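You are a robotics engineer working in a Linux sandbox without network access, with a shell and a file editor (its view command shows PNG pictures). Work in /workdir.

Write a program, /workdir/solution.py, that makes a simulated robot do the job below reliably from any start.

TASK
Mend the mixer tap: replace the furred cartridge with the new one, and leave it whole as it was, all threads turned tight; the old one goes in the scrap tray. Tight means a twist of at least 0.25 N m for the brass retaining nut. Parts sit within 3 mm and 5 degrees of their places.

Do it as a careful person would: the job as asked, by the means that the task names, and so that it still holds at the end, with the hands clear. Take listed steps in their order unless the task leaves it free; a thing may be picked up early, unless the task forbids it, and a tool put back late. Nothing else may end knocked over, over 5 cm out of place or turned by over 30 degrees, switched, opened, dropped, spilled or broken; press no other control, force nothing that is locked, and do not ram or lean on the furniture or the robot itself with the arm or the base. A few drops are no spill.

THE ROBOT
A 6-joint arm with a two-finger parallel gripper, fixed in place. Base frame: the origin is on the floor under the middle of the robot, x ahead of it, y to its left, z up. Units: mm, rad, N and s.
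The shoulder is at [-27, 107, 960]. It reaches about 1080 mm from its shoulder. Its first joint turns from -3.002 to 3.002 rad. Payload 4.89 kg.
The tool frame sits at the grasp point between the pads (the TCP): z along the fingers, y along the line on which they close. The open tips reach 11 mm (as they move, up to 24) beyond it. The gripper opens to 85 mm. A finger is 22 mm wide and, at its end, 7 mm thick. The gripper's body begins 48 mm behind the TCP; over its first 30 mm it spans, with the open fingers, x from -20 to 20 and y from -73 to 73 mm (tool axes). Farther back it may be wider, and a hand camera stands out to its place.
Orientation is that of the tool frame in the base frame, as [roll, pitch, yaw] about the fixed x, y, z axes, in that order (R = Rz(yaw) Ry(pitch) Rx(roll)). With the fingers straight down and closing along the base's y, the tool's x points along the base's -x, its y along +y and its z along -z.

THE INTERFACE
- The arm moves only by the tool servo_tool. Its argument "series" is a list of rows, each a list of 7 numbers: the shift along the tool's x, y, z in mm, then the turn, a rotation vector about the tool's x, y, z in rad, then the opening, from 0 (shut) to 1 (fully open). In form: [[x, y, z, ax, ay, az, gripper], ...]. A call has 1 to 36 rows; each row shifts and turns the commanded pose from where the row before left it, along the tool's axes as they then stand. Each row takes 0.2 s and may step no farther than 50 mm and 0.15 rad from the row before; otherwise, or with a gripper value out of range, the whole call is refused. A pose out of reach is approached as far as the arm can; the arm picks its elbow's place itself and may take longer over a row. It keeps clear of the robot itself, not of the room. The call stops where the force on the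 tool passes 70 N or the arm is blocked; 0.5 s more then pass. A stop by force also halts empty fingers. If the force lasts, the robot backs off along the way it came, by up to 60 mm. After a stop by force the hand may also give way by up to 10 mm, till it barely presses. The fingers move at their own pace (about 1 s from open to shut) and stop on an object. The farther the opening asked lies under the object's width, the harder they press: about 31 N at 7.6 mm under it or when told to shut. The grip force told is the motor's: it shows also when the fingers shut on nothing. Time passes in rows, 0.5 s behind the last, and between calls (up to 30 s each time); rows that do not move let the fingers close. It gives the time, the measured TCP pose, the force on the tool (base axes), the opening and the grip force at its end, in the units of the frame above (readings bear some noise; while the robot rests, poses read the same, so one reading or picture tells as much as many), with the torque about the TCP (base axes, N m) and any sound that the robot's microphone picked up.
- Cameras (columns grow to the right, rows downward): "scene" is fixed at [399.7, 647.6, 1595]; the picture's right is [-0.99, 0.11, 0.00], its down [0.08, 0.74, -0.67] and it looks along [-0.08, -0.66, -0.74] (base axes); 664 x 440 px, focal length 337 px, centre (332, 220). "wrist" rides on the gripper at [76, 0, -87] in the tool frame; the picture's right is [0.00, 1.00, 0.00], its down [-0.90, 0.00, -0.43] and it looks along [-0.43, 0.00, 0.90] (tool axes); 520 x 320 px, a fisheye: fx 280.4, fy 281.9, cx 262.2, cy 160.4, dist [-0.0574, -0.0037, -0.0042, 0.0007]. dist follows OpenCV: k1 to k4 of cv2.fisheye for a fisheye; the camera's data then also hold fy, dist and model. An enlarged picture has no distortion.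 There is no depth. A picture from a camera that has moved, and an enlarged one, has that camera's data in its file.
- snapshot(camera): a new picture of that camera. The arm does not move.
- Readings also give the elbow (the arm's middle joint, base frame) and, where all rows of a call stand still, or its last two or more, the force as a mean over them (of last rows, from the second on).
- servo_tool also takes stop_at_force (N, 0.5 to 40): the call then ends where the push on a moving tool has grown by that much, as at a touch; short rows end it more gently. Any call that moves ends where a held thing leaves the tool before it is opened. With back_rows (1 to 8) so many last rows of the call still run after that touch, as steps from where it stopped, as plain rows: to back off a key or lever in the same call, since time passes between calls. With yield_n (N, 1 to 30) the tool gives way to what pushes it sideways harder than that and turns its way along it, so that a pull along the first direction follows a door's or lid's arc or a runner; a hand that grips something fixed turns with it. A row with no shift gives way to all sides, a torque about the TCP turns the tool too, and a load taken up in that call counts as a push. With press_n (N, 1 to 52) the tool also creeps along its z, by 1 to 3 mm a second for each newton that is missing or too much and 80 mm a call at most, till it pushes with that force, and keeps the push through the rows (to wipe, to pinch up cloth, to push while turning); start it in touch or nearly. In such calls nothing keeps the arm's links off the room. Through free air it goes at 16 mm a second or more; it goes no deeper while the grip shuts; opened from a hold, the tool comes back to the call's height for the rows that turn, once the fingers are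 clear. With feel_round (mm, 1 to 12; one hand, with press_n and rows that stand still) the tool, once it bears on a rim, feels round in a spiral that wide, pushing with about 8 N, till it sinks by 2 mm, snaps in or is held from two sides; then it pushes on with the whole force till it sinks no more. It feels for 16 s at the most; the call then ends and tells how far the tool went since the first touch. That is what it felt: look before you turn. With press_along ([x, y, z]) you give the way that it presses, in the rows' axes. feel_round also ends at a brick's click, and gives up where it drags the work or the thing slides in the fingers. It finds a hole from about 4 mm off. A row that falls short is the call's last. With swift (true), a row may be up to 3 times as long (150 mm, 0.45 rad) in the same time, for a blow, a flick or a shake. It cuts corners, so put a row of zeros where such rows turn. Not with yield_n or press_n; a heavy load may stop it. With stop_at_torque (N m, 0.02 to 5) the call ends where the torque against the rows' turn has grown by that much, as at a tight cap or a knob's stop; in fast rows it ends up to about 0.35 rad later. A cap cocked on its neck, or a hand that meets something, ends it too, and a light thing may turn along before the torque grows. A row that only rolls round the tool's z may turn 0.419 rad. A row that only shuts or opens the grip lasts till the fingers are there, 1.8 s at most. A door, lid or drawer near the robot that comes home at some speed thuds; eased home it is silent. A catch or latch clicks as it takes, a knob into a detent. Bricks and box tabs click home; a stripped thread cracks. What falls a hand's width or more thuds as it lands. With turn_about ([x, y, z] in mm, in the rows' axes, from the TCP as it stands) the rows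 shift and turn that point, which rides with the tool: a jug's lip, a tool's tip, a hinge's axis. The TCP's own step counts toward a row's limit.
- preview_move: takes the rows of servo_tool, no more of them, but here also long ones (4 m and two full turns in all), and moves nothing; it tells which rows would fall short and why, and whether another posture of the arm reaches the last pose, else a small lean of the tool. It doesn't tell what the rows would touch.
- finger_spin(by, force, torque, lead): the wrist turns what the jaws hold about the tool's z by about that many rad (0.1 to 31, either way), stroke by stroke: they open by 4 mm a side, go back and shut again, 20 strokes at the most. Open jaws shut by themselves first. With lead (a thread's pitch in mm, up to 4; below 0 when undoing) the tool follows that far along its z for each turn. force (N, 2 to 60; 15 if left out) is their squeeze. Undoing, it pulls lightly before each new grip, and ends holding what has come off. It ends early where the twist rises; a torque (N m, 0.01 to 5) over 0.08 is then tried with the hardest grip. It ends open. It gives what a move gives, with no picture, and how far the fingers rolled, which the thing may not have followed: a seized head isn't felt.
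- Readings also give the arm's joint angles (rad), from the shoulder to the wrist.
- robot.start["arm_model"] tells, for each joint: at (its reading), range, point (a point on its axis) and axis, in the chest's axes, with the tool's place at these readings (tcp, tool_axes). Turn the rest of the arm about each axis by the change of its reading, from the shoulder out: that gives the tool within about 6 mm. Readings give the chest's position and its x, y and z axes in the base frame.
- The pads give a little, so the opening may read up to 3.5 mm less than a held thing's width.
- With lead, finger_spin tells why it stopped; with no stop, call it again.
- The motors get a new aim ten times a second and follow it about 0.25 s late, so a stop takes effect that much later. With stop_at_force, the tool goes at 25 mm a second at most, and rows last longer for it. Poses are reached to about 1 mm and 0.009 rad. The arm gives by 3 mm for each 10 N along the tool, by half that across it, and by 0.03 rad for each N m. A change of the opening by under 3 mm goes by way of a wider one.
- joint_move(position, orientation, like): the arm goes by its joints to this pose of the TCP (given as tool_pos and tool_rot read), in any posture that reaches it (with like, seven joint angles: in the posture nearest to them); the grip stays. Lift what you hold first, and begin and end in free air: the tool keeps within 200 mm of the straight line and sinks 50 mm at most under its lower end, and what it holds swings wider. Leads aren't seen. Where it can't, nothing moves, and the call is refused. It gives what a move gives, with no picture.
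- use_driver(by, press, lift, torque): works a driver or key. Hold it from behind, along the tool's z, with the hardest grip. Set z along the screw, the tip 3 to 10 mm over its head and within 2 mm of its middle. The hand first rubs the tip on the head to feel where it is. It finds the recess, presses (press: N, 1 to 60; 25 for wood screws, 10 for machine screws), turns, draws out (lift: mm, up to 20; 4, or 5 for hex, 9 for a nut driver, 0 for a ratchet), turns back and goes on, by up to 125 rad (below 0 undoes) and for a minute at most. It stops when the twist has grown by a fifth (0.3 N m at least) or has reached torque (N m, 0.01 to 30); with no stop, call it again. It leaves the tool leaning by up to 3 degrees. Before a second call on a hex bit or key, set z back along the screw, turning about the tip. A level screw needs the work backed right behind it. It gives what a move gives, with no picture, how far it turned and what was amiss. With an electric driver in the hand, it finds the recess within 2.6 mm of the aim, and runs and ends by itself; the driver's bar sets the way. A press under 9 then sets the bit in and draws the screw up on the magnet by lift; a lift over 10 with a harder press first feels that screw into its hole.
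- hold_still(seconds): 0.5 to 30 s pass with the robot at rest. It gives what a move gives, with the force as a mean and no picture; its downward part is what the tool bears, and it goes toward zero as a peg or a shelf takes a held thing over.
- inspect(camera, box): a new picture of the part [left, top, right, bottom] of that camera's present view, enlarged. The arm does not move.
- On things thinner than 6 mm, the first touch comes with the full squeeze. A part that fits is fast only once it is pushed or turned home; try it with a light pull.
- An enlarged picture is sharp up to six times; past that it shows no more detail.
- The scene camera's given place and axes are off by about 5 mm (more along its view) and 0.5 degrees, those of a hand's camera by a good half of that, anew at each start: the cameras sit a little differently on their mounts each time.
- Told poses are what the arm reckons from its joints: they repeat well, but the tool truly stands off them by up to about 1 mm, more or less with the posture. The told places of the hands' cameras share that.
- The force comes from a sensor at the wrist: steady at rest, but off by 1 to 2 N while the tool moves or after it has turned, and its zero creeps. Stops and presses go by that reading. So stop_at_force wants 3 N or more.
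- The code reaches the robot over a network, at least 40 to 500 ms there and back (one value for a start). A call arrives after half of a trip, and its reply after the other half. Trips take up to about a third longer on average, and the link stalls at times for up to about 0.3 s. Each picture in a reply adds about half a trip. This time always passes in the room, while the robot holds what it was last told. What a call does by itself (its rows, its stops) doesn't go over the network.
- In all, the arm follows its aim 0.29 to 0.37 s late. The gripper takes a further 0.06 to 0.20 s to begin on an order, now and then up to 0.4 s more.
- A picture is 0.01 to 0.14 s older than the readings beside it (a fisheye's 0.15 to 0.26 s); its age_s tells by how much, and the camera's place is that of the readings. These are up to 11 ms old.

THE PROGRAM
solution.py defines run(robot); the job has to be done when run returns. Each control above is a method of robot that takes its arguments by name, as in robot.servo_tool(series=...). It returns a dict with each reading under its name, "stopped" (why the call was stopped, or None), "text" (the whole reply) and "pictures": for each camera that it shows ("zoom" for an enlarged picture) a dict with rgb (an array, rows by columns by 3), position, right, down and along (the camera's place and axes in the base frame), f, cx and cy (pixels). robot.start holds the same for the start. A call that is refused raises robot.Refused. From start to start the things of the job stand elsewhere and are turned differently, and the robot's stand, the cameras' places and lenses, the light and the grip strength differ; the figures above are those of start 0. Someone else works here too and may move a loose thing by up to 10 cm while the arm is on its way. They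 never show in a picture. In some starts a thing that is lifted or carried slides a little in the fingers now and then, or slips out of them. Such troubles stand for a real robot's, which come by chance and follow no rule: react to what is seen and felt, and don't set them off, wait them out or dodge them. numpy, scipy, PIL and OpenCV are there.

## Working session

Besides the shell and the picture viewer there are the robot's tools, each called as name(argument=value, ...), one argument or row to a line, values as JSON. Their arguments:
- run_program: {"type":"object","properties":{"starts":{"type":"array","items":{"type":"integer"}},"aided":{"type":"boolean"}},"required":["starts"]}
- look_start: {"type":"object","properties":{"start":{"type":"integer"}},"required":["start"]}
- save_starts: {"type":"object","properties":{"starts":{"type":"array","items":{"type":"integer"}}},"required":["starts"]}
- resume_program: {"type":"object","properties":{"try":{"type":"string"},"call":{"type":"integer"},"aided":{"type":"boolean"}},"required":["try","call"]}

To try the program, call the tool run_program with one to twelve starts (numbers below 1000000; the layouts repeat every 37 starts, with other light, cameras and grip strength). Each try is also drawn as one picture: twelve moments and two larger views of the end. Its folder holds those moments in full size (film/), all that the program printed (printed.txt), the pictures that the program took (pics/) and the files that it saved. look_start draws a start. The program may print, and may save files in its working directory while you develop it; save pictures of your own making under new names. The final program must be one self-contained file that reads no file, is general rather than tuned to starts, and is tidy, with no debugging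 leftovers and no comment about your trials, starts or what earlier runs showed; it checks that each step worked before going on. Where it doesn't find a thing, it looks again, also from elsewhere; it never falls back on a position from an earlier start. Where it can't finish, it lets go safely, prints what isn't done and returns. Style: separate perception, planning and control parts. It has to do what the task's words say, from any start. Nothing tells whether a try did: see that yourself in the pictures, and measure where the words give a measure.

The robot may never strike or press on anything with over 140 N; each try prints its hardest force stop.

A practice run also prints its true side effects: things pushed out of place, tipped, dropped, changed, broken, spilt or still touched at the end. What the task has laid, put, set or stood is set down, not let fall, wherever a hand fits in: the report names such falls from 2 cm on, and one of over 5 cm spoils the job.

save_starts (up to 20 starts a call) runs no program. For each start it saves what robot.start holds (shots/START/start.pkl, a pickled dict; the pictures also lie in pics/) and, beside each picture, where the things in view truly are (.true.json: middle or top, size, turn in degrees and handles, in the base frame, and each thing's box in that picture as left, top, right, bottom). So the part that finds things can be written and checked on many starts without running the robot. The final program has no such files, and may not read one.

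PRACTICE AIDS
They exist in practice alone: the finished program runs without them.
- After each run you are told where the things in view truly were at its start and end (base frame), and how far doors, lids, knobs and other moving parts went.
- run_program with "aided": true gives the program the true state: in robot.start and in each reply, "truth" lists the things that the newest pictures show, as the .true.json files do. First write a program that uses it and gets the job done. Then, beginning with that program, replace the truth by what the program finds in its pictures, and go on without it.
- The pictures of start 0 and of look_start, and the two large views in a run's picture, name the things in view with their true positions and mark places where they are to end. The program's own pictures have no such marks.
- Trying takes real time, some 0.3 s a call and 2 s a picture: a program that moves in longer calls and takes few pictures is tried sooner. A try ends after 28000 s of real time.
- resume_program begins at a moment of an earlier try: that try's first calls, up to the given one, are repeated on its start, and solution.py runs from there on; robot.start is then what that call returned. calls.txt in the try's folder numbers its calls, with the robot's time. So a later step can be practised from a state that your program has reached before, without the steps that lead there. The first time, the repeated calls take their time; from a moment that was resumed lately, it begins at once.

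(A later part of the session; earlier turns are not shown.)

```bash
cd /workdir; sed -n 1000,1520p solution.py
```

```text
                x, y, _ = apply(inverse(frame), point)
                if xs[0] < x < xs[1] and ys[0] < y < ys[1]:
                    return apply(frame, (x, y, zs[1]))
        return np.r_[point[:2], self.level + BOARD[2][0]]

    def grounded(self, part, pose, eye):
        """A seen pose, moved along the line of sight onto the surface if it is all but there."""
        middle = apply(pose, part.mesh.middle)
        gap = part.mesh.lowest(pose) - self.surface_under(middle)[2]
        return shift(*-gap * (eye - middle) / (eye - middle)[2]) @ pose if abs(gap) < 2.5 else pose

    def stands(self, part, pose):
        """Whether a part in this pose is upright with its foot on a surface."""
        return lean(pose) < 3 * DEG and abs(part.mesh.lowest(pose) - self.surface_under(place(pose))[2]) < 2.5

    def admits(self, part, pose):
        """Whether a part could be in this pose without being sunk into something else."""
        corners, middle = as_balls(apply(pose, part.mesh.corners)), apply(pose, part.mesh.middle)
        if middle[2] > self.level + OLD.seat:
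            return part in (OLD, NEW) or self.things(without=part).gap(corners) > -8
        return self.ground().gap(corners) > -8 and self.things(without=part).gap(as_balls([middle])) > 0

    def inset(self, point):
        """How far the point lies inside the board's edge."""
        x, y, _ = apply(inverse(self.board), point)
        return min(x - BOARD[0][0], BOARD[0][1] - x, BOARD[1][1] - abs(y))

    def in_tray(self, part):
        if self.tray is None or part not in self.loose:
            return False
        local = apply(inverse(self.tray) @ self.loose[part], part.mesh.corners)
        return (abs(local[:, :2]) < (TRAY_BOTTOM[0][1], TRAY_BOTTOM[1][1])).all() and local[:, 2].min() < 8


class Obstacles:
    def __init__(self, groups):
        solids = [(inverse(pose @ own), half, rounding)
                  for members, pose in groups if pose is not None for own, half, rounding in members]
        self.frames, self.halves, self.roundings = (np.array(column) for column in zip(*solids))

    def gap(self, balls):
        """The least distance from the solids to any of these balls (rows of x, y, z and radius)."""
        local = self.frames[:, :3, :3] @ balls[:, :3].T + self.frames[:, :3, 3:]
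        x, y, z = np.moveaxis(abs(local) - self.halves[:, :, None], 1, 0)

        def corner(a, b):
            return np.hypot(np.maximum(a, 0), np.maximum(b, 0)) + np.minimum(np.maximum(a, b), 0)

        return (corner(corner(x, y) - self.roundings[:, None], z) - balls[:, 3]).min()


def as_balls(points):
    return np.c_[points, np.zeros(len(points))]


@functools.lru_cache(maxsize=None)
def hand_points(opening, spacing=13):
    grids = [np.meshgrid(*(np.linspace(*span, int(np.ptp(span) / (spacing if spans[2][1] > 0 else 13)) + 2)
                           for span in spans))
             for spans in hand_boxes(opening) + HAND_FITTINGS]
    return np.concatenate([np.reshape(grid, (3, -1)).T for grid in grids])


class Posture:
    """The arm, elbow up, with its tool in a given pose."""

    UPPER_ARM, FOREARM, OFFSET, WRIST, HAND = 425.0, 392.0, 134.0, 100.0, 242.0
    LONGEST, ROLL_LIMIT = 812.0, 2.95

    def __init__(self, shoulder, tool):
        self.shoulder, self.tool = shoulder, tool
        wrist = apply(tool, (0, 0, -self.HAND)) - shoulder
        self.swing = np.arctan2(wrist[1], wrist[0]) - np.arcsin(min(1.0, self.OFFSET / length(wrist[:2])))
        self.outward, self.sideways = turn(z=self.swing)[:3, :2].T
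        back = unit(np.cross(self.sideways, tool[:3, 2]))
        self.roll = np.arctan2(-back @ tool[:3, 1], back @ tool[:3, 0])
        self.forearm_end = wrist + self.WRIST * back - self.OFFSET * self.sideways
        self.span = length(self.forearm_end)
        self.ahead = self.forearm_end @ self.outward

    @property
    def possible(self):
        return 250 < self.span < self.LONGEST + 0.1 and self.ahead > 60 and abs(self.roll) < self.ROLL_LIMIT

    @property
    def headroom(self):
        """How much higher the tool could go."""
        return np.sqrt(max(0.0, self.LONGEST ** 2 - self.ahead ** 2)) - self.forearm_end[2]

    def balls(self, opening):
        """The hand, the wrist and the forearm."""
        cosine = (self.span ** 2 + self.UPPER_ARM ** 2 - self.FOREARM ** 2) / (2 * self.span * self.UPPER_ARM)
        rise = np.arctan2(self.forearm_end[2], self.ahead) + np.arccos(np.clip(cosine, -1, 1))
        elbow = self.shoulder + self.UPPER_ARM * (np.cos(rise) * self.outward + np.sin(rise) * UP)
        end = self.shoulder + self.forearm_end
        links = ([(*apply(self.tool, (0, 0, -back)), radius)
                  for back, radius in ((120, 42), (150, 44), (180, 48), (215, 56), (260, 56))]
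                 + [(*end + self.sideways * aside, 62) for aside in (70, 145)]
                 + [(*point, 62) for point in np.linspace(end, elbow, 6)])
        return np.r_[as_balls(apply(self.tool, hand_points(round(opening)))), links]


@dataclass
class Grasp:
    in_part: np.ndarray   # the tool's pose in the part's frame
    width: float
    opening: float


def grasp_pose(width, around, swing, height, depth):
    """The tool in a part's frame: fingers closing across the axis at a height, their tips `depth` beyond it."""
    return shift(z=height) @ turn(z=around) @ turn(y=swing) @ FINGERS_DOWN @ shift(z=depth - fingertips(width))


def usual_grasp(part, around=0.0, spare=16):
    """From straight above, as the part is held to be fitted."""
    return Grasp(grasp_pose(part.width, around, 0, part.tips, 0), part.width, part.width + spare)


def drawn_back(tool, distance=55):
    return tool @ shift(z=-distance)


CAMERA = np.array([76.0, 0.0, -87.0])
SIGHT = np.array([-np.sin(19 * DEG), 0.0, np.cos(19 * DEG)])
CRUISE = 90       # the least height over the board at which anything is moved sideways
MOST_LEAN = 61 * DEG
SHUT_FINGERS = Grasp(np.eye(4), 0, 0)


class Planner:
    def __init__(self, world, shoulder):
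        self.world = world
        self.shoulder = shoulder

    def posture(self, tool):
        return Posture(self.shoulder, tool)

    def lowered(self, tool):
        """The pose, brought down as far as is needed for the arm to reach it."""
        return shift(z=min(0, self.posture(tool).headroom)) @ tool

    def between(self, start, goal, step):
        """Poses on a straight way; the hand turns the way round that its wrist allows."""
        def split(tool):
            tilt = leaning(-tool[:3, 2])
            return np.r_[place(tool), rotation_vector(tilt), heading(inverse(tilt) @ tool)]

        first, last = self.posture(start), self.posture(goal)
        by_joints = (last.swing - last.roll) - (first.swing - first.roll)
        a, b = split(start), split(goal)
        b[6] = a[6] + by_joints + wrap(b[6] - a[6] - by_joints)
        count = int(max(length((b - a)[:3]) / step, (length((b - a)[3:6]) + abs(b[6] - a[6])) / 0.14)) + 1
        return [shift(*c[:3]) @ turn(*c[3:6]) @ turn(z=c[6]) @ FINGERS_DOWN for c in np.linspace(a, b, count + 1)]

    def route(self, start, goal, opening, step):
        """The lowest clear way from above the start to above the goal, or None."""
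        world = self.world
        things, ground = world.things(), world.ground()
        held = sagging = np.zeros((0, 3))
        if world.held:
            held = apply(world.in_hand, world.held.mesh.ends.mean(1)[::5])
            sagging = np.r_[held, held + (0, 0, world.held.sag)]

        def clear(tool, load, margin, cruise):
            posture = self.posture(tool)
            balls = np.r_[posture.balls(opening), as_balls(apply(tool, load))]
            return (posture.possible and balls[balls[:, 3] == 0, 2].min() > world.level + cruise
                    and min(things.gap(balls), ground.gap(balls)) > margin)

        for terms in ((sagging, 14, CRUISE), (sagging, 8, 45), (held, 3, 15)):
            for z in np.arange(min(start[2, 3], goal[2, 3]), max(start[2, 3], goal[2, 3], world.level + 350) + 1, 10):
                poses = self.between(*(at_height(end, max(z, end[2, 3])) for end in (start, goal)), step)
                poses = [self.lowered(pose) for pose in poses]
                if all(clear(pose, *terms) for pose in poses[-1:] + poses[:-1]):
                    return poses
        return None

    def routes(self, start, goal, opening, step):
        """The legs of a way to the goal: straight if that is clear, or else by the open space before the board."""
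        for stops in ([], *([pose] for pose in self.overview_poses(self.world.board))):
            legs = [self.route(a, b, opening, step) for a, b in zip([start, *stops], [*stops, goal])]
            if all(legs):
                return legs
        raise Setback('there is no clear way for the arm')

    def overview_poses(self, board):
        poses = []
        for aside in (0, 170, -170):
            options = (board @ shift(ahead, aside, 380) @ FINGERS_DOWN for ahead in (210, 250, 170, 300, 120, 360))
            poses += itertools.islice((pose for pose in options if self.posture(pose).possible), 1)
        return poses

    def viewpoint(self, point, azimuth, apart_from=None):
        """A pose from which the hand camera sees the point well, as near to the given side as can be."""
        things, ground, screens = self.world.things(), self.world.ground(), self.world.meshes()
        probes = point + loop(22, 5)[::6]
        options = []
        for distance, tilt, aside in itertools.product((240, 300, 380), (0, 15, 30, 45), range(-180, 180, 20)):
            tool = turn(z=azimuth + aside * DEG) @ turn(y=tilt * DEG) @ FINGERS_DOWN
            tool = moved_to(tool, point - apply(tool, CAMERA + distance * SIGHT))
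            options.append((distance / 2 + 1.5 * tilt + abs(aside) / 2, tool))
        options.sort(key=lambda option: option[0])
        for may_hide in (0, 0.5, 1):
            for _, tool in options:
                posture, eye = self.posture(tool), apply(tool, CAMERA)
                too_alike = apart_from is not None and unit(eye - point) @ unit(apart_from - point) > 0.9
                if too_alike or not posture.possible:
                    continue
                balls = posture.balls(FULL_OPENING)
                if things.gap(balls) > 16 and ground.gap(balls) > 40 and np.any(
                        [mesh.hides(pose, eye, probes) for mesh, pose in screens], 0).mean() <= may_hide:
                    return tool
        return None

    def room(self, tool, grasp, things):
        """The gap to other things while the hand comes to this pose and closes; below 0 if it cannot."""
        for miss in self.world.misses:
            change = inverse(miss) @ tool
            if length(place(change)) < 3 and min(abs(change[1, 1]), change[2, 2]) > np.cos(9 * DEG):
                return -1
        ground = self.world.ground()
        gaps = []
        for back, opening in ((0, grasp.opening), (0, grasp.width), (25, grasp.opening), (55, grasp.opening)):
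            posture = self.posture(drawn_back(tool, back))
            if not posture.possible:
                return -1
            balls = posture.balls(opening)
            gaps.append(things.gap(balls) - 1 - back / 14)
            if gaps[-1] < 0 or ground.gap(balls) < 1:
                return -1
        return min(gaps)

    def fitting_pose(self, part, in_hand, seat):
        """The tool's pose with the held part on its seat, the camera as near to the spout's side as can be."""
        poses = spun(seat, 2 * np.pi, part.period) if part in (OLD, NEW, NUT) else [seat]
        tools = [pose @ inverse(in_hand) for pose in poses]
        return min(tools, key=lambda tool: abs(wrap(heading(tool) - heading(seat))))

    def fitting_grasp(self, part, pose):
        """The best usual grasp of a loose part in this pose, or None if it lies so that there is none."""
        if lean(pose) > 30 * DEG:
            return None
        things = self.world.things(without=part)
        options = []
        for around, spare in itertools.product(np.arange(-180, 180, 60 if part is NUT else 15) * DEG, (16, 7)):
            grasp = usual_grasp(part, around, spare)
            tool = pose @ grasp.in_part
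            fitting = self.fitting_pose(part, inverse(grasp.in_part), self.world.seat(part))
            if part is LEVER and abs(np.sin(around)) > 0.3 or not self.posture(fitting).possible:
                continue
            room = self.room(tool, grasp, things)
            if room >= 0:
                turned = abs(self.posture(tool).roll) + 2 * abs(wrap(heading(fitting) - heading(self.world.tap)))
                askew = abs(np.sin(around)) if part is LEVER else 0
                options.append((turned + 4 * askew - 0.3 * min(room, 15) - 0.3 * spare, grasp))
        return min(options, key=lambda option: option[0])[1] if options else None

    @staticmethod
    def other_grasps(part, pose):
        """Grasps across the part's axis, from any side that the hand can lean to, with what each costs."""
        level_way = 0 if part is NUT else np.arctan2(pose[2, 1], pose[2, 0])
        low, high = part.band
        heights = (high - 12, high - 18) if part in (OLD, NEW) else ((low + high) / 2, low + 2, high - 2)
        for around, swing in itertools.product(range(0, 360, 30 if part is NUT else 15), range(-180, 180, 15)):
            attitude = pose @ grasp_pose(0, level_way + around * DEG, swing * DEG, 0, 0)
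            tilt, slope = lean(attitude @ FINGERS_DOWN), abs(attitude[2, 1])
            if tilt > MOST_LEAN or slope > 0.55:
                continue
            width = part.width / np.cos(30 * DEG) if part is NUT and around % 60 else part.width
            for (rank, height), depth, spare in itertools.product(enumerate(heights), (8, 3, 0), (16, 7)):
                grasp = Grasp(grasp_pose(width, level_way + around * DEG, swing * DEG, height, depth),
                              width, width + spare)
                yield tilt ** 2 + 2 * slope + 0.15 * rank - 0.04 * depth - 0.04 * spare, grasp

    @staticmethod
    def ways_to_put(part, pose, grasp):
        """Leans of the hand that bring the grasped part nearer to standing, with what each costs."""
        for tilt in np.arange(-60, 46, 15) * DEG:
            attitude = turn(y=tilt) @ FINGERS_DOWN @ inverse(grasp.in_part)
            if lean(attitude) < part.rights + DEG:
                yield tilt ** 2 + 2 * lean(attitude), attitude
            elif lean(pose) > 125 * DEG and abs(lean(attitude) - np.pi / 2) < DEG:
                top = part.mesh.lowest(FINGERS_DOWN @ moved_to(attitude, (0, 0, 0)))
                if part is not LEVER or attitude[2, 0] > -0.2:
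                    yield tilt ** 2 + 4 - 0.03 * top, attitude

    def workable(self, part, pose, options):
        """Those of the (cost, grasp, attitude) for which there is room to pick up and put down, the cheapest first."""
        things, itself = self.world.things(without=part), Obstacles([(part.solids, pose)])
        for _, grasp, attitude in sorted(options, key=lambda option: option[0]):
            tool = pose @ grasp.in_part
            put = resting(part.mesh, attitude, np.zeros(3)) @ grasp.in_part
            if (apply(put, hand_points(round(grasp.width)))[:, 2].min() > 1
                    and itself.gap(as_balls(apply(tool, hand_points(round(grasp.width + 5), 3)))) > 0.5
                    and self.room(tool, grasp, things) >= 0):
                yield grasp, attitude

    def rightings(self, part, pose):
        return self.workable(part, pose, [(cost + more, grasp, attitude)
                                          for cost, grasp in self.other_grasps(part, pose)
                                          for more, attitude in self.ways_to_put(part, pose, grasp)])

    def regrasp(self, part, pose):
        """A grasp of a part that lies badly and where to put it (nearer to standing, or with more room), or None."""
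        for grasp, attitude in itertools.islice(self.rightings(part, pose), 12):
            for goal in self.parkings(part, attitude, grasp):
                return grasp, goal
        shifts = self.workable(part, pose, [(cost, grasp, pose) for cost, grasp in self.other_grasps(part, pose)])
        for grasp, attitude in itertools.islice(shifts, 3):
            for goal in itertools.islice(self.parkings(part, attitude, grasp), 0, 120, 3):
                if next(self.rightings(part, goal), None):
                    return grasp, goal
        return None

    def neighbour(self, part):
        """Another loose part that lies close against this one and can be picked up, or None."""
        outline = as_balls(apply(self.world.loose[part], part.mesh.corners))
        for other, pose in self.world.loose.items():
            if other is not part and Obstacles([(other.solids, pose)]).gap(outline) < 16:
                if self.fitting_grasp(other, pose):
                    return other
        return None

    def open_ways(self, part, pose, distance):
        """The level directions in which a part is free to slide this far; those that lead into the open come first."""
        world = self.world
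        things, ground = world.things(without=part), world.ground()
        outline = apply(shift(z=2) @ pose, part.mesh.ends.mean(1))

        def gap(offset):
            return min(things.gap(as_balls(outline + offset)), ground.gap(as_balls(outline + offset)))

        def openness(way):
            goal = apply(pose, part.centre) + distance * way
            return things.gap(as_balls([goal + 50 * UP])) + 0.2 * min(world.inset(goal), 40)

        least = min(gap(0), 0) - 0.5
        ways = [way for way in loop(1, 0)[::2]
                if openness(way) > openness(0) and all(gap(way * far) > least for far in np.linspace(4, distance, 5))]
        return sorted(ways, key=openness, reverse=True)

    def pushers(self, part, pose, way):
        """Tool poses with a flat side of the shut fingertips just behind the part, the upright ones first."""
        centre, itself, hand = apply(pose, part.centre), Obstacles([(part.solids, pose)]), hand_points(0, 4)
        height = max(self.world.surface_under(centre)[2] + 2.5, centre[2] - 8)
        for tilt, quarter in itertools.product((0, -15, 15, -30, 30, -45, 45, -60, 60), range(4)):
            tool = turn(z=np.arctan2(way[1], way[0]) + quarter * np.pi / 2) @ turn(y=tilt * DEG) @ FINGERS_DOWN
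            points = apply(tool, hand)
            lowest = points[:, 2].min()
            tips = points[points[:, 2] < lowest + 6].mean(0)
            tool = moved_to(tool, (*(centre - tips)[:2], height - lowest))
            while min(itself.gap(as_balls(apply(drawn_back(tool, back), hand))) for back in (0, 15, 30)) < 3:
                tool = shift(*-3 * way) @ tool
            yield tool

    @staticmethod
    def handle_grasps(pose):
        """Grasps of the lever by its handle, the upright ones first."""
        grasps = []
        for quarter, swing, depth in itertools.product(range(4), (90, 60, 30), (6, 0)):
            width = HANDLE_SECTION[quarter % 2]
            in_handle = grasp_pose(width, quarter * np.pi / 2, swing * DEG, 60, depth)
            grasps.append(Grasp(HANDLE @ turn(y=np.pi / 2) @ in_handle, width, width + 16))

        def tilt(grasp):
            return lean(pose @ grasp.in_part @ FINGERS_DOWN)

        return sorted((grasp for grasp in grasps if tilt(grasp) < MOST_LEAN), key=tilt)

    def nudge(self, part, pose):
        """How to slide a hemmed-in part toward the open: the grasp, and where the tool begins and ends."""
        things = self.world.things(without=part)
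        pulls = [(grasp, pose @ grasp.in_part) for grasp in self.handle_grasps(pose)] if part is LEVER else []
        for distance in (50, 32, 18):
            for way in self.open_ways(part, pose, distance):
                pushes = ((SHUT_FINGERS, tool) for tool in self.pushers(part, pose, way))
                for grasp, tool in itertools.chain(pulls, pushes):
                    stroke = [shift(*way * far) @ tool for far in np.linspace(0, distance, 4)]
                    if all(self.room(stage, grasp, things) >= 1 for stage in stroke):
                        return grasp, stroke[0], stroke[-1]
        raise Setback(f'the {part.name} lies where the hand cannot get at it')

    def free_spots(self, part, radius, near):
        """Places on the board with room for something of this radius, the best first."""
        world = self.world
        things = world.things(without=part)
        options = []
        for x, y in itertools.product(*(np.arange(low + 30, high - 29, 10) for low, high in BOARD[:2])):
            point = apply(world.board, (x, y, 0))
            room = things.gap(np.array([[*point + 8 * UP, radius]]))
            rim = world.inset(point) - radius
            span = self.posture(shift(*point + 130 * UP) @ FINGERS_DOWN).span
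            if room > 10:
                options.append((0.12 * length((point - near)[:2]) - min(room, 38) - 0.4 * min(rim, 35)
                                + 0.4 * max(0, span - 760), point))
        spots = []
        for _, point in sorted(options, key=lambda option: option[0]):
            if all(length(point - other) > 18 for other in spots):
                spots.append(point)
        return spots

    def can_fetch(self, part, pose):
        """Whether a part that settles on its foot about here can be gripped from above, with some reach to spare."""
        return self.fitting_grasp(part, shift(*10 * self.posture(pose @ FINGERS_DOWN).outward) @ levelled(pose))

    def parkings(self, part, attitude, grasp):
        """Poses on the board, with this lean, in which the grasped part can be put down, the best first."""
        world = self.world
        things = world.things(without=part)
        stands = lean(attitude) < 60 * DEG
        radii = [part.width / 2] if stands else [part.mesh.radius + 15, part.width / 2 + 10]
        near = place(world.loose.get(part, world.tap))
        facing = heading(world.tap) - heading(attitude @ grasp.in_part)
        spots = [spot for radius in radii for spot in self.free_spots(part, radius, near)[:30]]
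        for margin, asides in ((12, (0,)), (12, range(-180, 180, 20)), (3, range(-180, 180, 20))):
            for point, aside in itertools.product(spots, sorted(asides, key=abs)):
                pose = turn(z=facing + aside * DEG) @ moved_to(attitude, (0, 0, 0))
                centre = apply(pose, part.centre)
                pose = moved_to(pose, point - (*centre[:2], part.mesh.lowest(pose)))
                tool = shift(z=6) @ pose @ grasp.in_part
                if (self.posture(tool).headroom > 55 and self.room(tool, grasp, things) > margin
                        and things.gap(as_balls(apply(pose, part.mesh.ends.mean(1)))) > margin + 5
                        and (not stands or self.can_fetch(part, pose))):
                    yield pose

    def tray_pose(self, part, grasp):
        """The pose in which the grasped part is stood in the tray, away from where the tray overhangs the board."""
        world = self.world
        things = world.things(without=part)
        facing = heading(world.tap) - heading(grasp.in_part)
        points = apply(world.tray, list(itertools.product((0, 12, -12, 22, -22), (0, 12, -12), [TRAY_FLOOR])))
        points = sorted(points, key=lambda point: length(point - points[0]) - 2 * min(world.inset(point), 25))
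        for margin, point, aside in itertools.product((8, 2), points, sorted(range(-180, 180, 20), key=abs)):
            pose = shift(*point) @ turn(z=facing + aside * DEG)
            if self.room(pose @ grasp.in_part, grasp, things) > margin:
                return pose
        return None


# ======================================================================================================
# Control
# ======================================================================================================

class Arm:
    """Moves, grips and pictures. `pose` is what the arm measures, `aim` the best guess at its commanded pose."""

    def __init__(self, robot):
        self.robot = robot
        self.mount, self.cast = np.eye(4), 0.0
        self.opening = FULL_OPENING
        self.holding = None   # the width of what the fingers should be holding
        self.sounds = ''
        self.blocks = 0
        self._read(robot.start)
        self.first_pose = self.aim = self.pose

    def _call(self, control, **arguments):
        try:
            return control(**arguments)
        except self.robot.Refused as refusal:
            raise Setback(f'a call was refused ({refusal})') from refusal

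    def _read(self, reply):
        self.pose = shift(*reply['tool_pos'])
        self.pose[:3, :3] = Rotation.from_euler('xyz', reply['tool_rot']).as_matrix()
        self.width = reply['width']
        self.force = np.array(reply['ft_force'])
        self.twist = reply['torque'][2]
        self.sounds += str(reply.get('heard') or '')

    def send(self, steps, still=0, **options):
        """Run these steps; tells whether one of the asked-for stops ended them."""
        rows = [[*map(float, step), self.opening / FULL_OPENING] for step in [*steps, *np.zeros((still, 6))]]
        for step in steps:
            self.aim = self.aim @ shift(*step[:3]) @ turn(*step[3:])
        for first in range(0, len(rows), 36):
            reply = self._call(self.robot.servo_tool, series=rows[first:first + 36], **options)
            self._read(reply)
            stopped = reply['stopped'] or ''
            if stopped:
                self.aim = self.pose
            lost = 'left the tool' in stopped
            if self.holding and (lost or self.width < self.holding - 8):
                self.holding = None
                raise Setback('the part has slipped from the fingers')
            if stopped and options and not lost:
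                return True
            if stopped and steps:
                raise Blocked(f'the arm was held up ({stopped})')
            if 'out of reach' in reply['text']:
                raise Setback('a pose was out of reach')
        return False

    def follow(self, poses, step=40, **options):
        self.aim = blend(self.aim, self.pose, 0.4) if self.near(self.aim, 1.8, 0.02) else self.pose
        steps = []
        for start, end in zip([self.aim, *poses], poses):
            change = inverse(start) @ end
            spin = rotation_vector(change)
            count = int(max(length(place(change)) / step, length(spin) / 0.149)) + 1
            steps += [np.r_[apply(turn(*-spin * n / count), place(change)), spin] / count for n in range(count)]
        way_back = [self.pose, *poses]
        try:
            return self.send(steps, **options)
        except Blocked:
            self.back_off(way_back)
            raise

    def back_off(self, way):
        """Go back a little along a way on which the arm was held up; it is not to lean on anything again and again."""
        def remoteness(pose):
            change = inverse(self.pose) @ pose
            return length(place(change)) + 200 * length(rotation_vector(change))

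        earlier = way[max(0, int(np.argmin([remoteness(pose) for pose in way])) - 2)]
        change = inverse(self.pose) @ blend(self.pose, earlier, 50 / max(50, remoteness(earlier)))
        self.send([np.r_[place(change), rotation_vector(change)] / 3] * 3)
        self.blocks += 1
        if self.blocks > 2:
            raise Trouble('something keeps blocking the arm')
```

```bash
cd /workdir; sed -n 1520,1950p solution.py
```

```text
            raise Trouble('something keeps blocking the arm')

    def move(self, goal, step=40, **options):
        return self.follow([goal], step, **options)

    def near(self, goal, distance, angle):
        error = inverse(self.pose) @ goal
        return length(place(error)) < distance and length(rotation_vector(error)) < angle

    def settle(self, goal):
        """Take out what is left of the arm's error."""
        for _ in range(3):
            if not self.near(goal, 0.6, 0.007):
                self.move(goal, 5, still=1)

    def feel(self, goal, force=5, step=4):
        """Move gently toward the goal; tells whether something was touched on the way."""
        return self.move(goal, step, stop_at_force=force)

    def advance(self, distance):
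        self.send([(0, 0, distance, 0, 0, 0)], still=2)

    def roll(self, angle, advance=0.0, step=0.35, **options):
        """Turn about the tool's axis, clockwise as seen from the wrist."""
        count = int(abs(angle) / step) + 1
        return self.send([(0, 0, advance / count, 0, 0, angle / count)] * count, still=1, **options)

    def press(self, force, wiggle):
        rolls = np.diff(wiggle * np.sin(np.linspace(0, 2 * np.pi, 25))) if wiggle else ()
        self.send([(0, 0, 0, 0, 0, roll) for roll in rolls], still=4 if wiggle else 16, press_n=force)

    def open(self, opening=FULL_OPENING):
        self.holding = None
        self.opening = min(opening, FULL_OPENING)
        self.send([], still=1)

    def grip(self, width):
        self.opening = max(0.0, width - 15)
        self.send([], still=1)
        if not -4 < self.width - width < 3:
            raise Setback(f'the fingers closed to {self.width:.0f} mm on a part of {width:.0f} mm')
        self.holding = width

    def correct_height(self, views, error):
        """Allow for the hand camera being higher by this much than it was taken to be in these views."""
        self.mount = shift(*error * views[-1].told[2, :3]) @ self.mount
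        for view in views:
            view.mount = self.mount

    def view(self, picture):
        hand = Mesh(*[block(*spans) for spans in hand_boxes(self.width + 1)])
        return View(picture, self.mount, [(hand, self.pose)], self.cast)

    def snapshot(self):
        return self.view(self._call(self.robot.snapshot, camera='wrist')['pictures']['wrist'])

    def close_up(self, point, radius):
        """An enlarged picture of what lies within a radius of the point."""
        lens = View(self.robot.start['pictures']['wrist'], self.mount)
        lens.told = self.pose @ inverse(self.first_pose) @ lens.told
        half = int(np.clip(radius * lens.pixels_per_mm(point), 44, lens.size.min() / 2))
        corner = np.clip(np.round(lens.project(point)) - half, 0, lens.size - 2 * half)
        edges = [int(edge) for edge in (*corner, *corner + 2 * half)]
        return self.view(self._call(self.robot.inspect, camera='wrist', box=edges)['pictures']['zoom'])


class Handler:
    """Carries parts about, and keeps the world up to date as it does."""

    def __init__(self, arm, world, planner):
        self.arm, self.world, self.planner = arm, world, planner

    def travel(self, goal):
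        arm = self.arm
        step = 20 if self.world.held else 35
        for leg in self.planner.routes(arm.pose, goal, max(arm.width, arm.opening), step):
            if not arm.near(leg[0], 3, 0.03):
                arm.move(leg[0], step)
            arm.follow(leg[1:], step + 10, still=1)
        if not arm.near(goal, 2, 0.02):
            arm.move(goal, step, still=1)

    def rise(self, height):
        """Go straight up to this height over the board, or as far toward it as the arm reaches."""
        climb = min(self.world.level + height - self.arm.pose[2, 3], self.planner.posture(self.arm.pose).headroom)
        if climb > 2:
            self.arm.move(shift(z=climb) @ self.arm.pose, 20)

    def close_on(self, pose, grasp):
        """Bring the fingers round a part in this pose and shut them."""
        tool = pose @ grasp.in_part
        self.arm.opening = grasp.opening
        self.travel(drawn_back(tool))
        if self.arm.feel(drawn_back(tool, 1), step=5):
            raise Setback('the fingers met something on their way to a part')
        self.arm.settle(tool)
        self.arm.grip(grasp.width)

    def take_over(self, part, in_hand):
        self.world.forget(part)
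        self.world.held, self.world.in_hand = part, in_hand

    def pick(self, part, grasp):
        pose = self.world.loose[part]
        try:
            self.close_on(pose, grasp)
        except Setback:
            self.world.misses.append(pose @ grasp.in_part)
            raise
        self.world.misses = []
        self.take_over(part, inverse(self.arm.pose) @ pose)
        lift = min(part.entry + 10, self.planner.posture(self.arm.pose).headroom)
        self.arm.move(shift(z=lift) @ self.arm.pose, 5)

    def look_in_hand(self):
        """The held part's pose in the tool's frame as the camera shows it now, or None."""
        arm, world, part = self.arm, self.world, self.world.held
        view = arm.close_up(apply(arm.pose @ world.in_hand, (0, 0, part.mesh.middle[2])), 50)
        fit = fit_held(view, part, arm.pose, world.in_hand, [(world.tap_mesh(), world.tap)])
        return inverse(arm.pose) @ fit.pose if convincing(part, fit) else None

    def let_go(self, opening):
        """Open the fingers and draw them back; a part that was held is taken to be where it was let go."""
        arm, world = self.arm, self.world
        if world.held:
            world.loose[world.held] = arm.pose @ world.in_hand
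            world.held = world.in_hand = None
        arm.open(opening)
        for distance in (55, 35, 15):
            if self.planner.posture(drawn_back(arm.pose, distance)).possible:
                arm.move(drawn_back(arm.pose, distance), 15)
                break

    def set_down(self, pose, opening, leeway=9):
        """Lower the held part into this pose until the surface bears it; gives up if that comes far too soon."""
        arm, world = self.arm, self.world
        part, tool = world.held, pose @ inverse(world.in_hand)
        self.travel(shift(z=50) @ tool)
        touched = arm.feel(shift(z=5) @ tool, step=5) or arm.feel(shift(z=-12) @ tool, force=4, step=1.5)
        if not touched or arm.pose[2, 3] > tool[2, 3] + leeway:
            world.bumps.append(at_height(levelled(pose), world.level))
            arm.move(shift(z=50) @ tool, 15)
            return False
        self.let_go(opening)
        world.loose[part] = pose
        return True

    def slide(self, part, grasp, start, end):
        """Draw a loose part along in this grasp, or push it with the shut fingers; stop if it resists."""
        arm, world = self.arm, self.world
        stroke = place(end) - place(start)
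        world.misses.append(start)
        arm.opening = grasp.opening
        self.travel(drawn_back(start))
        if not arm.feel(start, step=3):
            if grasp is not SHUT_FINGERS:
                arm.grip(grasp.width)
            if not arm.feel(end, step=3):
                world.loose[part] = shift(*stroke) @ world.loose[part]
            arm.move(shift(*-4 * unit(stroke)) @ arm.pose)
        self.let_go(grasp.opening)

    def touch_board(self, point):
        """The height of the board's face, felt with the shut fingertips."""
        tool = moved_to(self.world.tap @ FINGERS_DOWN, point + fingertips(0) * UP)
        self.arm.opening = 0.0
        self.travel(shift(z=40) @ tool)
        if self.arm.feel(shift(z=14) @ tool, step=5) or not self.arm.feel(shift(z=-14) @ tool, force=4, step=1):
            raise Setback('the board was not felt where it was seen')
        level = self.arm.pose[2, 3] - fingertips(0)
        self.arm.move(shift(z=CRUISE + 15) @ tool)
        self.arm.opening = FULL_OPENING
        return level


class Fitter:
    """The work at the tap: pulling off, pushing on, unscrewing and tightening."""

    STROKE = 240 * DEG
    BITE = 60 * DEG       # the most that is turned in one go, since the sensor's zero changes as the wrist rolls
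    TIGHT = 0.42          # N m: well over the 0.25 asked for, well under what turns the tap on the board
    WIND_UP = 14 * DEG    # the nut turns this much between bearing on its seat and being tight
    FEELING = ([(x, y, 0) for y in (0, 0.9, -0.9) for x in (0, 0.9, -0.9)]
               + [(1.8, 0, 0), (-1.8, 0, 0), (0, 1.8, 0), (0, -1.8, 0), (0, 0, 3), (0, 0, -3)])

    def __init__(self, arm, world, planner, handler):
        self.arm, self.world, self.planner, self.handler = arm, world, planner, handler

    def clear_height(self, part):
        """How far over its seat a part is clear of the tap."""
        top = DOME.seat if part in (OLD, NEW) else OLD.seat + OLD.mesh.corners[:, 2].max()
        return top + 16 + part.sag - part.seat

    def home(self, part):
        """The tool pose that has the held part on its seat. The lever meets the spindle's play halfway."""
        twist = self.WIND_UP if part is NUT else 0.0
        if part is LEVER:
            twist = wrap(heading(self.world.fitted[NEW]), NEW.period) / 2
        return self.planner.fitting_pose(part, self.world.in_hand, self.world.seat(part) @ turn(z=twist))

    def take_off(self, part):
        arm = self.arm
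        sits = self.world.fitted[part]
        pose = self.world.tap @ moved_to(turn(z=wrap(heading(sits), part.period)), place(sits))
        grasp = usual_grasp(part)
        if part is NUT:
            self.unscrew(pose, grasp)
        else:
            self.handler.close_on(pose, grasp)
        self.handler.take_over(part, inverse(grasp.in_part))
        arm.move(drawn_back(arm.pose, 8), 2)
        clear = at_height(arm.pose, (self.world.seat(part) @ grasp.in_part)[2, 3] + self.clear_height(part))
        arm.move(self.planner.lowered(clear), 6)

    def stroke_start(self, pose, grasp, way):
        """The nut's pose, by whichever of its flats leaves the wrist a whole stroke to turn (1 is clockwise)."""
        def off_centre(option):
            return abs(self.planner.posture(option @ grasp.in_part).roll + way * self.STROKE / 2)

        return min(spun(pose, 2 * np.pi, NUT.period), key=off_centre)

    def turn_nut(self, angle, step, limit):
        """Turn the gripped nut along its thread; tells whether the twist rose to the limit."""
        return self.arm.roll(angle, THREAD_PITCH * angle / (2 * np.pi), step, stop_at_torque=limit)

    def wind_back(self, first, opening, rise=0.0):
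        """Open the fingers and roll back to where the stroke began, at the height that the nut has reached."""
        arm = self.arm
        arm.open(opening)
        goal = at_height(first, first[2, 3] + rise)
        arm.roll(self.planner.posture(goal).roll - self.planner.posture(arm.pose).roll, arm.pose[2, 3] - goal[2, 3])
        arm.settle(goal)
        arm.grip(NUT.width)

    def comes_off(self):
        """Try with a light pull whether the gripped nut is free of its thread."""
        height = self.arm.pose[2, 3]
        self.arm.advance(-3)
        if self.arm.pose[2, 3] > height + 1.2:
            return True
        self.arm.advance(3)
        return False

    def unscrew(self, pose, grasp):
        pose = self.stroke_start(pose, grasp, -1)
        self.handler.close_on(pose, grasp)
        lead = THREAD_PITCH * self.STROKE / (2 * np.pi)
        left = THREAD_PITCH * THREAD_TURNS - (pose[2, 3] - self.world.seat(NUT)[2, 3])
        for stroke in range(1, 10):
            self.arm.advance(-1)
            if left < 1.5 and self.comes_off():
                return
            turns = [(self.BITE, 0.18, 0.4)] * round(self.STROKE / self.BITE)
            if stroke == 1:
                turns[:1] = (self.BITE / 2, 0.06, 0.65), (self.BITE / 2, 0.18, 0.4)
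            if any(self.turn_nut(-angle, step, limit) for angle, step, limit in turns):
                raise Setback('the nut does not turn')
            if stroke * lead > left - 1 and self.comes_off():
                return
            self.wind_back(pose @ grasp.in_part, grasp.opening, min(stroke * lead, left))
        raise Setback('the nut does not come off')

    def sunk_to(self, part, height):
        """Whether the held part is down to this height over its seat. If it seems not, look whether it has slid."""
        arm, world = self.arm, self.world
        level = world.seat(part)[2, 3] + height
        if (arm.pose @ world.in_hand)[2, 3] > level:
            in_hand = self.handler.look_in_hand()
            if in_hand is not None and length(place(in_hand) - place(world.in_hand)) > 1.5:
                world.in_hand = in_hand
        return (arm.pose @ world.in_hand)[2, 3] <= level

    def insert(self, part):
        """Feel for the way into the close fit: wherever the part catches, lift it and try a little aside."""
        arm = self.arm
        if arm.feel(shift(z=part.entry + 5) @ self.home(part)):
            raise Setback(f'the {part.name} met something over the tap')
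        for x, y, twist in self.FEELING:
            trial = self.home(part) @ shift(x, y) @ turn(z=twist * DEG)
            arm.settle(shift(z=part.entry + 3.5) @ trial)
            arm.feel(shift(z=-3) @ trial, force=4.5, step=0.8)
            if self.sunk_to(part, 0.7 * part.entry):
                return
            arm.advance(-3)
        raise Setback(f'the {part.name} does not find its way in')

    def push_on(self, part):
        """Lower the held part onto its seat and press it home; the nut goes only as far as its thread."""
        arm = self.arm
        arm.sounds = ''
        self.insert(part)
        for force, wiggle in ((part.press, 0.0), (1.4 * part.press, 4 * DEG)):
            arm.press(force, wiggle)
            if part is NUT or 'snap' in arm.sounds or self.sunk_to(part, 1 if part.snaps else 2):
                return
        raise Setback(f'the {part.name} does not go home')

    def screw_on(self, pose):
        """Run the nut, which lies on the start of its thread in this pose, down to its seat, and tighten it."""
        arm, grasp = self.arm, usual_grasp(NUT)
        pose = self.stroke_start(pose, grasp, 1)
        first = pose @ grasp.in_part
        self.handler.close_on(pose, grasp)
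        free_run, turned = THREAD_TURNS * 2 * np.pi - 25 * DEG, 0.0
        for _ in range(9):
            arm.advance(1.2)
            end = turned + self.STROKE
            while turned < end - 0.01:
                brisk = turned < free_run - 0.01
                angle = min(self.BITE, (min(end, free_run) if brisk else end) - turned)
                if self.turn_nut(angle, *((0.15, 0.3) if brisk else (0.03, 0.18))):
                    return self.tighten(grasp)
                turned += angle
            self.wind_back(first, grasp.opening, -THREAD_PITCH * min(turned / (2 * np.pi), THREAD_TURNS))
        raise Setback('the nut does not catch its thread')

    def tighten(self, grasp):
        """Twist on in small steps, measuring against what the wrist reads with the fingers open; gives the twist."""
        arm = self.arm
        arm.open(grasp.opening)
        for _ in range(4):
            flats = np.round(self.planner.posture(arm.pose).roll / NUT.period)
            arm.roll(-flats * NUT.period - 2 * DEG)
            arm.settle(self.world.seat(NUT) @ turn(z=heading(arm.pose) - heading(self.world.tap)) @ grasp.in_part)
            slack = arm.twist
            arm.grip(NUT.width)
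            for _ in range(25):
                if arm.twist - slack < self.TIGHT:
                    arm.roll(0.025)
            strained = arm.twist
            arm.open(grasp.opening)
            if strained - arm.twist > 0.85 * self.TIGHT:
                return strained - arm.twist
        raise Setback('the nut does not get tight')


class Lookout:
    """Takes the camera to where things can be seen, and enters what it finds in the world."""

    def __init__(self, arm, world, planner, handler):
        self.arm, self.world, self.planner, self.handler = arm, world, planner, handler
        self.first_overview = []

    def look_from(self, tool):
        self.arm.opening = FULL_OPENING
        self.handler.travel(tool)

    def glide(self, goal):
        """Move high over the table, before anything is known about what stands on it."""
        self.arm.follow(self.planner.between(self.arm.pose, goal, 35)[1:], 45, still=1)
        return self.arm.snapshot()

    def find_tap(self):
        """Find the board and the tap on it, looking round from the height at which the arm starts."""
        arm, world = self.arm, self.world
        pictures = arm.robot.start['pictures']
        views = [View(pictures['scene']), arm.view(pictures['wrist'])]
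        height = arm.pose[2, 3]
        for bearing in (None, 0.0, -1.2, 1.2):
            if bearing is not None:
                views.append(self.glide(shift(480, 0, height) @ turn(z=np.pi + bearing) @ FINGERS_DOWN))
            board = find_board(views, np.arange(600, 901, 20))
            for pose in self.planner.overview_poses(at_height(board, height - 380))[:1]:
                views.append(self.glide(pose))
            board = find_board(views[-1:] * 2 + views, board[2, 3] + np.arange(-60, 61, 10))
            view = arm.close_up(apply(board, (20, 0, 100)), 150)
            fit = fit_tap([view], world.tap_mesh(), board, 50, (0, 4, -4), range(-24, 25, 8), UPRIGHT)
            if fit.quality > 0.45:
                world.board = world.tap = levelled(fit.pose)
                arm.cast = colour_cast(views[-1], world.board)
                return
        raise Trouble('the tap is nowhere to be seen')

    def calibrate(self):
        """Learn how the hand camera sits from the lever's dots, and its height by touching the board."""
        arm, world = self.arm, self.world
        lever, sightings = world.seat(LEVER), []
        for ahead, aside, height, roll in ((130, 50, 320, 0), (130, -50, 320, 0), (40, 0, 275, 0),
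                                           (0, 0, 240, -1.9), (0, 0, 240, 0), (0, 0, 240, 1.9)):
            tool = lever @ shift(ahead, aside, height - LEVER.seat) @ turn(z=roll) @ FINGERS_DOWN
            self.look_from(self.planner.lowered(tool))
            view = arm.close_up(apply(lever, (6, 0, 33)), 45)
            dots = find_dots(view, lever, 15)
            if dots is not None:
                sightings.append((view, dots))
                arm.mount, lever, misfits = solve_mount(sightings, world.seat(LEVER))
        if len(sightings) < 5 or np.sort(misfits)[4] > 0.7:
            raise Setback('the dots on the lever were not seen well')
        world.board = world.tap = lever @ shift(z=-LEVER.seat)
        spot = next(self.planner.parkings(DOME, np.eye(4), usual_grasp(DOME)), None)
        if spot is None:
            raise Setback('the board has no free place within reach')
        error = self.handler.touch_board(place(spot)) - world.level
        arm.correct_height(self.first_overview, error)
        world.board = world.tap = shift(z=error) @ world.tap

    def overview(self):
        views = []
        for pose in self.planner.overview_poses(self.world.board):
            self.look_from(pose)
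            views.append(self.arm.snapshot())
        return views

    def survey(self, views):
        """Enter the leaflet and the tray as these views show them."""
        world = self.world
        tap = [(world.tap_mesh(), world.tap)]
        world.leaflet = find_leaflet(views, world.board, tap)
        world.tray = find_tray(views, world.level, tap)

    def check_tray(self):
        """Look at the tray from where the hand is, and from farther off if it is not seen."""
        world = self.world
        for pose in [None, *self.planner.overview_poses(world.board)]:
            if pose is not None:
                self.handler.travel(pose)
            load = [(world.held.mesh, self.arm.pose @ world.in_hand)] if world.held else []
            tray = find_tray([self.arm.snapshot()], world.level, [(world.tap_mesh(), world.tap)] + load)
            if tray is not None:
                world.tray = tray
                return
        raise Setback('the scrap tray is not to be seen')

    def measure_tap(self, part):
        """Measure where the tap stands, whether or not this part is on it; gives the view that was used."""
        world = self.world
        screens = [(part.mesh, world.seat(part))]
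        mesh = world.tap_mesh(without=part)
        for _ in range(2):
            self.look_from(self.planner.lowered(world.tap @ shift(z=235) @ FINGERS_DOWN))
            view = self.arm.close_up(apply(world.tap, (8, 0, 140)), 62)
```

```bash
cd /workdir; sed -n 1950,2270p solution.py
```

```text
            view = self.arm.close_up(apply(world.tap, (8, 0, 140)), 62)
            fit = fit_tap([view], mesh, world.tap, 8, screens=screens)
            if fit.quality < GOOD_FIT:
                fit = fit_tap([view], mesh, world.tap, 35, range(-24, 25, 3), screens=screens)
            if fit.quality > 0.55 and fit.weakest > 0.48:
                self.arm.correct_height([view], np.clip(world.level - fit.pose[2, 3], -1, 1))
                world.tap = at_height(levelled(fit.pose @ shift(z=DOME.seat)), world.level)
                return view
            fit = fit_tap(self.overview(), mesh, world.tap, 120, range(-40, 41, 4), screens=screens)
            if fit.quality > 0.35:
                world.tap = levelled(at_height(fit.pose, world.level))
        raise Setback('the tap is not seen clearly')

    def check_tap(self, part):
        """How the part sits on the tap: its pose in the tap's frame, or None."""
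        world = self.world
        view = self.measure_tap(part)
        fit = fit_on_tap(view, part, world.seat(part), [(world.tap_mesh(without=part), world.tap)])
        pose = fit.pose if convincing(part, fit) else self.examine_top(part)
        return None if pose is None else inverse(world.tap) @ pose

    def look_at(self, point, radius, apart_from=None):
        tool = self.planner.viewpoint(point, heading(self.world.tap), apart_from)
        if tool is None:
            return None
        self.look_from(tool)
        return self.arm.close_up(point, radius)

    def examine(self, part, point, guesses, reach, believed=None):
        """Look for a part round a point; gives its pose, or None."""
        world = self.world
        screens = world.meshes(without=part)
        view = self.look_at(point, part.mesh.radius + 40)
        if view is None:
            return None
        if believed is not None and world.stands(part, believed) and not world.misses:
            fit = fit_standing(view, part, believed, screens)
            if convincing(part, fit):
                return world.grounded(part, fit.pose, view.eye)
        fits = search([view], part.mesh, guesses, reach, screens=screens, keep=8)
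        rough = best_of(view, part, fits, screens)
        if rough.quality < 0.25:
            return None
        middle = apply(rough.pose, part.mesh.middle)
        second = self.look_at(middle, part.mesh.radius + 25, apart_from=view.eye)
        views = [view, second] if second else [view]
        pose = recognise(views, part, fits[:5], screens)
        if pose is None or not world.admits(part, pose):
            return None
        return world.grounded(part, pose, np.mean([view.eye for view in views], axis=0))

    def examine_top(self, part):
        seat = self.world.seat(part)
        return self.examine(part, apply(seat, (0, 0, 25)), ways_to_perch(part, seat), 12)

    def examine_surface(self, part, point, believed=None):
        return self.examine(part, point + UP * part.mesh.middle[2], ways_to_lie(part, point), 50, believed)

    def leads(self, part, last):
        """Points at which a part may lie: where it last was, what stands out in an overview, then all round."""
        world = self.world
        if last is not None:
            yield last
        for fresh in (False, True) if last is None else (True,):
            views = self.overview() if fresh else self.first_overview
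            masks = [tinted(view.log, part.tint) for view in views] if part is NEW else [
                changed(view, earlier, world.level) for view, earlier in zip(views, self.first_overview)]
            known = [(mesh, pose) for mesh, pose in world.meshes() if mesh not in (BODY_MESH, TRAY_MESH)]
            masks = [mask & ~silhouettes(view, [*view.screens, *known, (TAP_TOP, world.tap)])
                     for view, mask in zip(views, masks)]
            points = patches(views, masks, world.level + 12)
            yield from itertools.islice((p for p in points if world.on_bench(p)), 5)
        for x, y in itertools.product((160, 40, -110), (-240, -120, 0, 120, 240)):
            yield apply(world.board, (x, y, 0))

    def locate(self, part):
        """Find a part that is loose, wherever it has got to; it may also have dropped into its place on the tap."""
        world = self.world
        believed = world.loose.pop(part, None)
        last = None if believed is None else apply(believed, part.mesh.middle)
        pose = None
        if last is not None and length((last - place(world.tap))[:2]) < 120 and last[2] > world.level + part.seat:
            pose = self.examine_top(part)
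            if pose is None:
                pose = self.examine_surface(part, apply(world.tap @ SPOUT, (55, 0, 7)))
        leads = self.leads(part, last)
        while pose is None:
            point = next(leads, None)
            if point is None:
                raise Trouble(f'the {part.name} is nowhere to be seen')
            pose = self.examine_surface(part, world.surface_under(point), believed)
            believed = None
        world.enter(part, pose)


# ======================================================================================================
# The job
# ======================================================================================================

class Job:
    ATTEMPTS = 8

    def __init__(self, robot):
        shoulder = np.add(robot.start['chest position'], robot.start['arm_model']['point'][0])
        self.arm = Arm(robot)
        self.world = World()
        self.planner = Planner(self.world, shoulder)
        self.handler = Handler(self.arm, self.world, self.planner)
        self.fitter = Fitter(self.arm, self.world, self.planner, self.handler)
        self.lookout = Lookout(self.arm, self.world, self.planner, self.handler)
        self.retrying = False

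    def steps(self):
        return ([('find the tap', self.lookout.find_tap), ('measure the workplace', self.measure),
                 ('stand the new cartridge ready', functools.partial(self.make_ready, NEW))]
                + [(f'take off the {part.name}', functools.partial(self.remove, part))
                   for part in (LEVER, RING, DOME, NUT)]
                + [('put the furred cartridge in the scrap tray', self.scrap)]
                + [(f'fit the {part.name}', functools.partial(self.install, part))
                   for part in (NEW, NUT, DOME, RING, LEVER)]
                + [('see that the furred cartridge is still in the tray', self.check_scrap)])

    def measure(self):
        lookout = self.lookout
        lookout.first_overview = lookout.overview()
        lookout.survey(lookout.first_overview)
        self.world.bumps = [shift(*next(lookout.leads(NEW, None))[:2], self.world.level)]
        lookout.calibrate()
        self.world.bumps = []
        lookout.survey(lookout.first_overview)

    def put_down(self, choose_pose, opening):
        """Set the held part down in the pose that is chosen, choosing anew if something is in the way."""
        part = self.world.held
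        try:
            for leeway in (9, 15, 30):
                pose = choose_pose()
                if pose is not None and self.handler.set_down(pose, opening, leeway):
                    return
        finally:
            self.world.bumps = []
        raise Setback(f'there is no free place for the {part.name}')

    def grasp_in_use(self):
        return Grasp(inverse(self.world.in_hand), self.arm.holding, self.arm.holding + 16)

    def park(self):
        """Set the held part down on the board: on its foot, or as it hangs if it is far from upright."""
        part, grasp = self.world.held, self.grasp_in_use()
        attitude = self.arm.pose @ self.world.in_hand
        if lean(attitude) < 35 * DEG:
            attitude = np.eye(4)
        self.put_down(lambda: next(self.planner.parkings(part, attitude, grasp), None), grasp.opening)

    def see_on_tap(self, part):
        """Look how a part sits on the tap; gives its pose there."""
        world = self.world
        sits = self.lookout.check_tap(part)
        world.enter(part, world.tap @ (shift(z=TAP_HEIGHT) if sits is None else sits))
        if part not in world.fitted:
            raise Setback(f'the {part.name} is not seen in its place')
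        return sits

    def lift_off(self, part):
        self.see_on_tap(part)
        self.fitter.take_off(part)

    def make_room(self, part):
        """Free a part that is hemmed in: move what lies against it, or else slide it into the open."""
        other = self.planner.neighbour(part)
        if other:
            self.handler.pick(other, self.make_ready(other))
            self.park()
        else:
            self.handler.slide(part, *self.planner.nudge(part, self.world.loose[part]))

    def improve_lie(self, part):
        """Put a part that lies badly nearer to standing."""
        regrasp = self.planner.regrasp(part, self.world.loose[part])
        if regrasp is None:
            self.make_room(part)
            return
        grasp, goal = regrasp
        self.handler.pick(part, grasp)
        if not self.handler.set_down(goal, grasp.opening):
            self.park()

    def make_ready(self, part):
        """See to it that a part stands off the tap, where it can be gripped from above; gives that grasp."""
        world = self.world
        for _ in range(8):
            if part not in world.fitted:
                self.lookout.locate(part)
            if part in world.fitted:
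                self.lift_off(part)
                self.park()
                continue
            grasp = self.planner.fitting_grasp(part, world.loose[part])
            if grasp:
                return grasp
            self.improve_lie(part)
        raise Setback(f'the {part.name} does not stay on its foot')

    def remove(self, part):
        """Take a part off and leave it standing on the board."""
        grasp = self.make_ready(part)
        if self.world.loose[part][2, 3] > self.world.level + 2:
            self.handler.pick(part, grasp)
            self.park()
            self.make_ready(part)

    def scrap(self):
        """Stand the old cartridge in the tray; one that has fallen in is left only if it cannot be gripped."""
        world = self.world
        if OLD in world.fitted:
            self.lift_off(OLD)
        else:
            try:
                self.handler.pick(OLD, self.make_ready(OLD))
            except Setback:
                if not world.in_tray(OLD):
                    raise
                self.recover()
                return
        grasp = self.grasp_in_use()
        if world.tray is not None:
            pose = self.planner.tray_pose(OLD, grasp)
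            if pose is not None:
                self.handler.travel(self.planner.lowered(shift(z=CRUISE) @ pose @ grasp.in_part))
        self.lookout.check_tray()
        self.put_down(lambda: self.planner.tray_pose(OLD, grasp), grasp.opening)
        if not self.is_scrapped():
            raise Setback('the furred cartridge is not in the tray')

    def is_scrapped(self):
        self.lookout.locate(OLD)
        if not self.world.in_tray(OLD):
            self.lookout.check_tray()
        return self.world.in_tray(OLD)

    def check_scrap(self):
        if not self.is_scrapped():
            self.scrap()

    def bring(self, part):
        """Fetch a part, hold it over its seat and look how it sits in the fingers."""
        self.handler.pick(part, self.make_ready(part))
        self.handler.travel(self.planner.lowered(shift(z=self.fitter.clear_height(part)) @ self.fitter.home(part)))
        gripped, seen = self.world.in_hand, self.handler.look_in_hand()
        if seen is None:
            raise Setback(f'the {part.name} is not seen clearly in the fingers')
        self.world.in_hand = seen
        tips_stick_out = seen[2, 3] < fingertips(part.width) - 0.5
        if tips_stick_out or length(place(seen) - place(gripped)) > 9 or lean(FINGERS_DOWN @ seen) > 8 * DEG:
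            raise Setback(f'the {part.name} has moved too far in the fingers')

    def install(self, part):
        world = self.world
        if self.retrying:
            self.remove(part)
            self.lookout.measure_tap(part)
        self.bring(part)
        self.fitter.push_on(part)
        self.handler.let_go(part.width + 16)
        sits = self.see_on_tap(part)
        if part is NUT:
            torque = self.fitter.screw_on(world.tap @ shift(z=sits[2, 3]) @ turn(z=heading(sits)))
            print(f'The nut was tightened to {torque:.2f} N m.')
            self.handler.let_go(part.width + 16)
            sits = self.see_on_tap(part)
        if not well_seated(part, sits):
            raise Setback(f'the {part.name} does not sit right')

    def recover(self):
        """Get the hand empty and clear after a setback."""
        arm, world = self.arm, self.world
        if world.board is None:
            return
        world.bumps = []
        with contextlib.suppress(Setback):
            arm.send([], still=6)
            if world.held and arm.width > arm.opening + 2:
                arm.holding = arm.width
                self.handler.rise(arm.pose[2, 3] - world.level + 45)
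                self.park()
        if world.held and arm.holding:
            arm.feel(at_height(arm.pose, world.level), step=2)
        self.handler.let_go(max(arm.opening, arm.width + 16))

    def attempt(self, name, action):
        for tried in range(self.ATTEMPTS):
            self.retrying = tried > 0
            try:
                if self.retrying:
                    self.recover()
                action()
                return
            except Setback as setback:
                print(f'Setback ({name}): {setback}.')
            except (ValueError, ArithmeticError) as error:
                print(f'Setback ({name}): what was seen could not be worked out ({error}).')
        raise Trouble('it went wrong too often')

    def run(self):
        steps = self.steps()
        try:
            while steps:
                self.attempt(*steps[0])
                print(f'Done: {steps.pop(0)[0]}.')
        except Trouble as trouble:
            print(f'Stopped: {trouble}. Not done: ' + '; '.join(name for name, _ in steps) + '.')
            with contextlib.suppress(Setback, Trouble):
                self.recover()
        if self.world.board is not None:
            with contextlib.suppress(Setback, Trouble):
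                self.handler.rise(260)


def run(robot):
    Job(robot).run()
```

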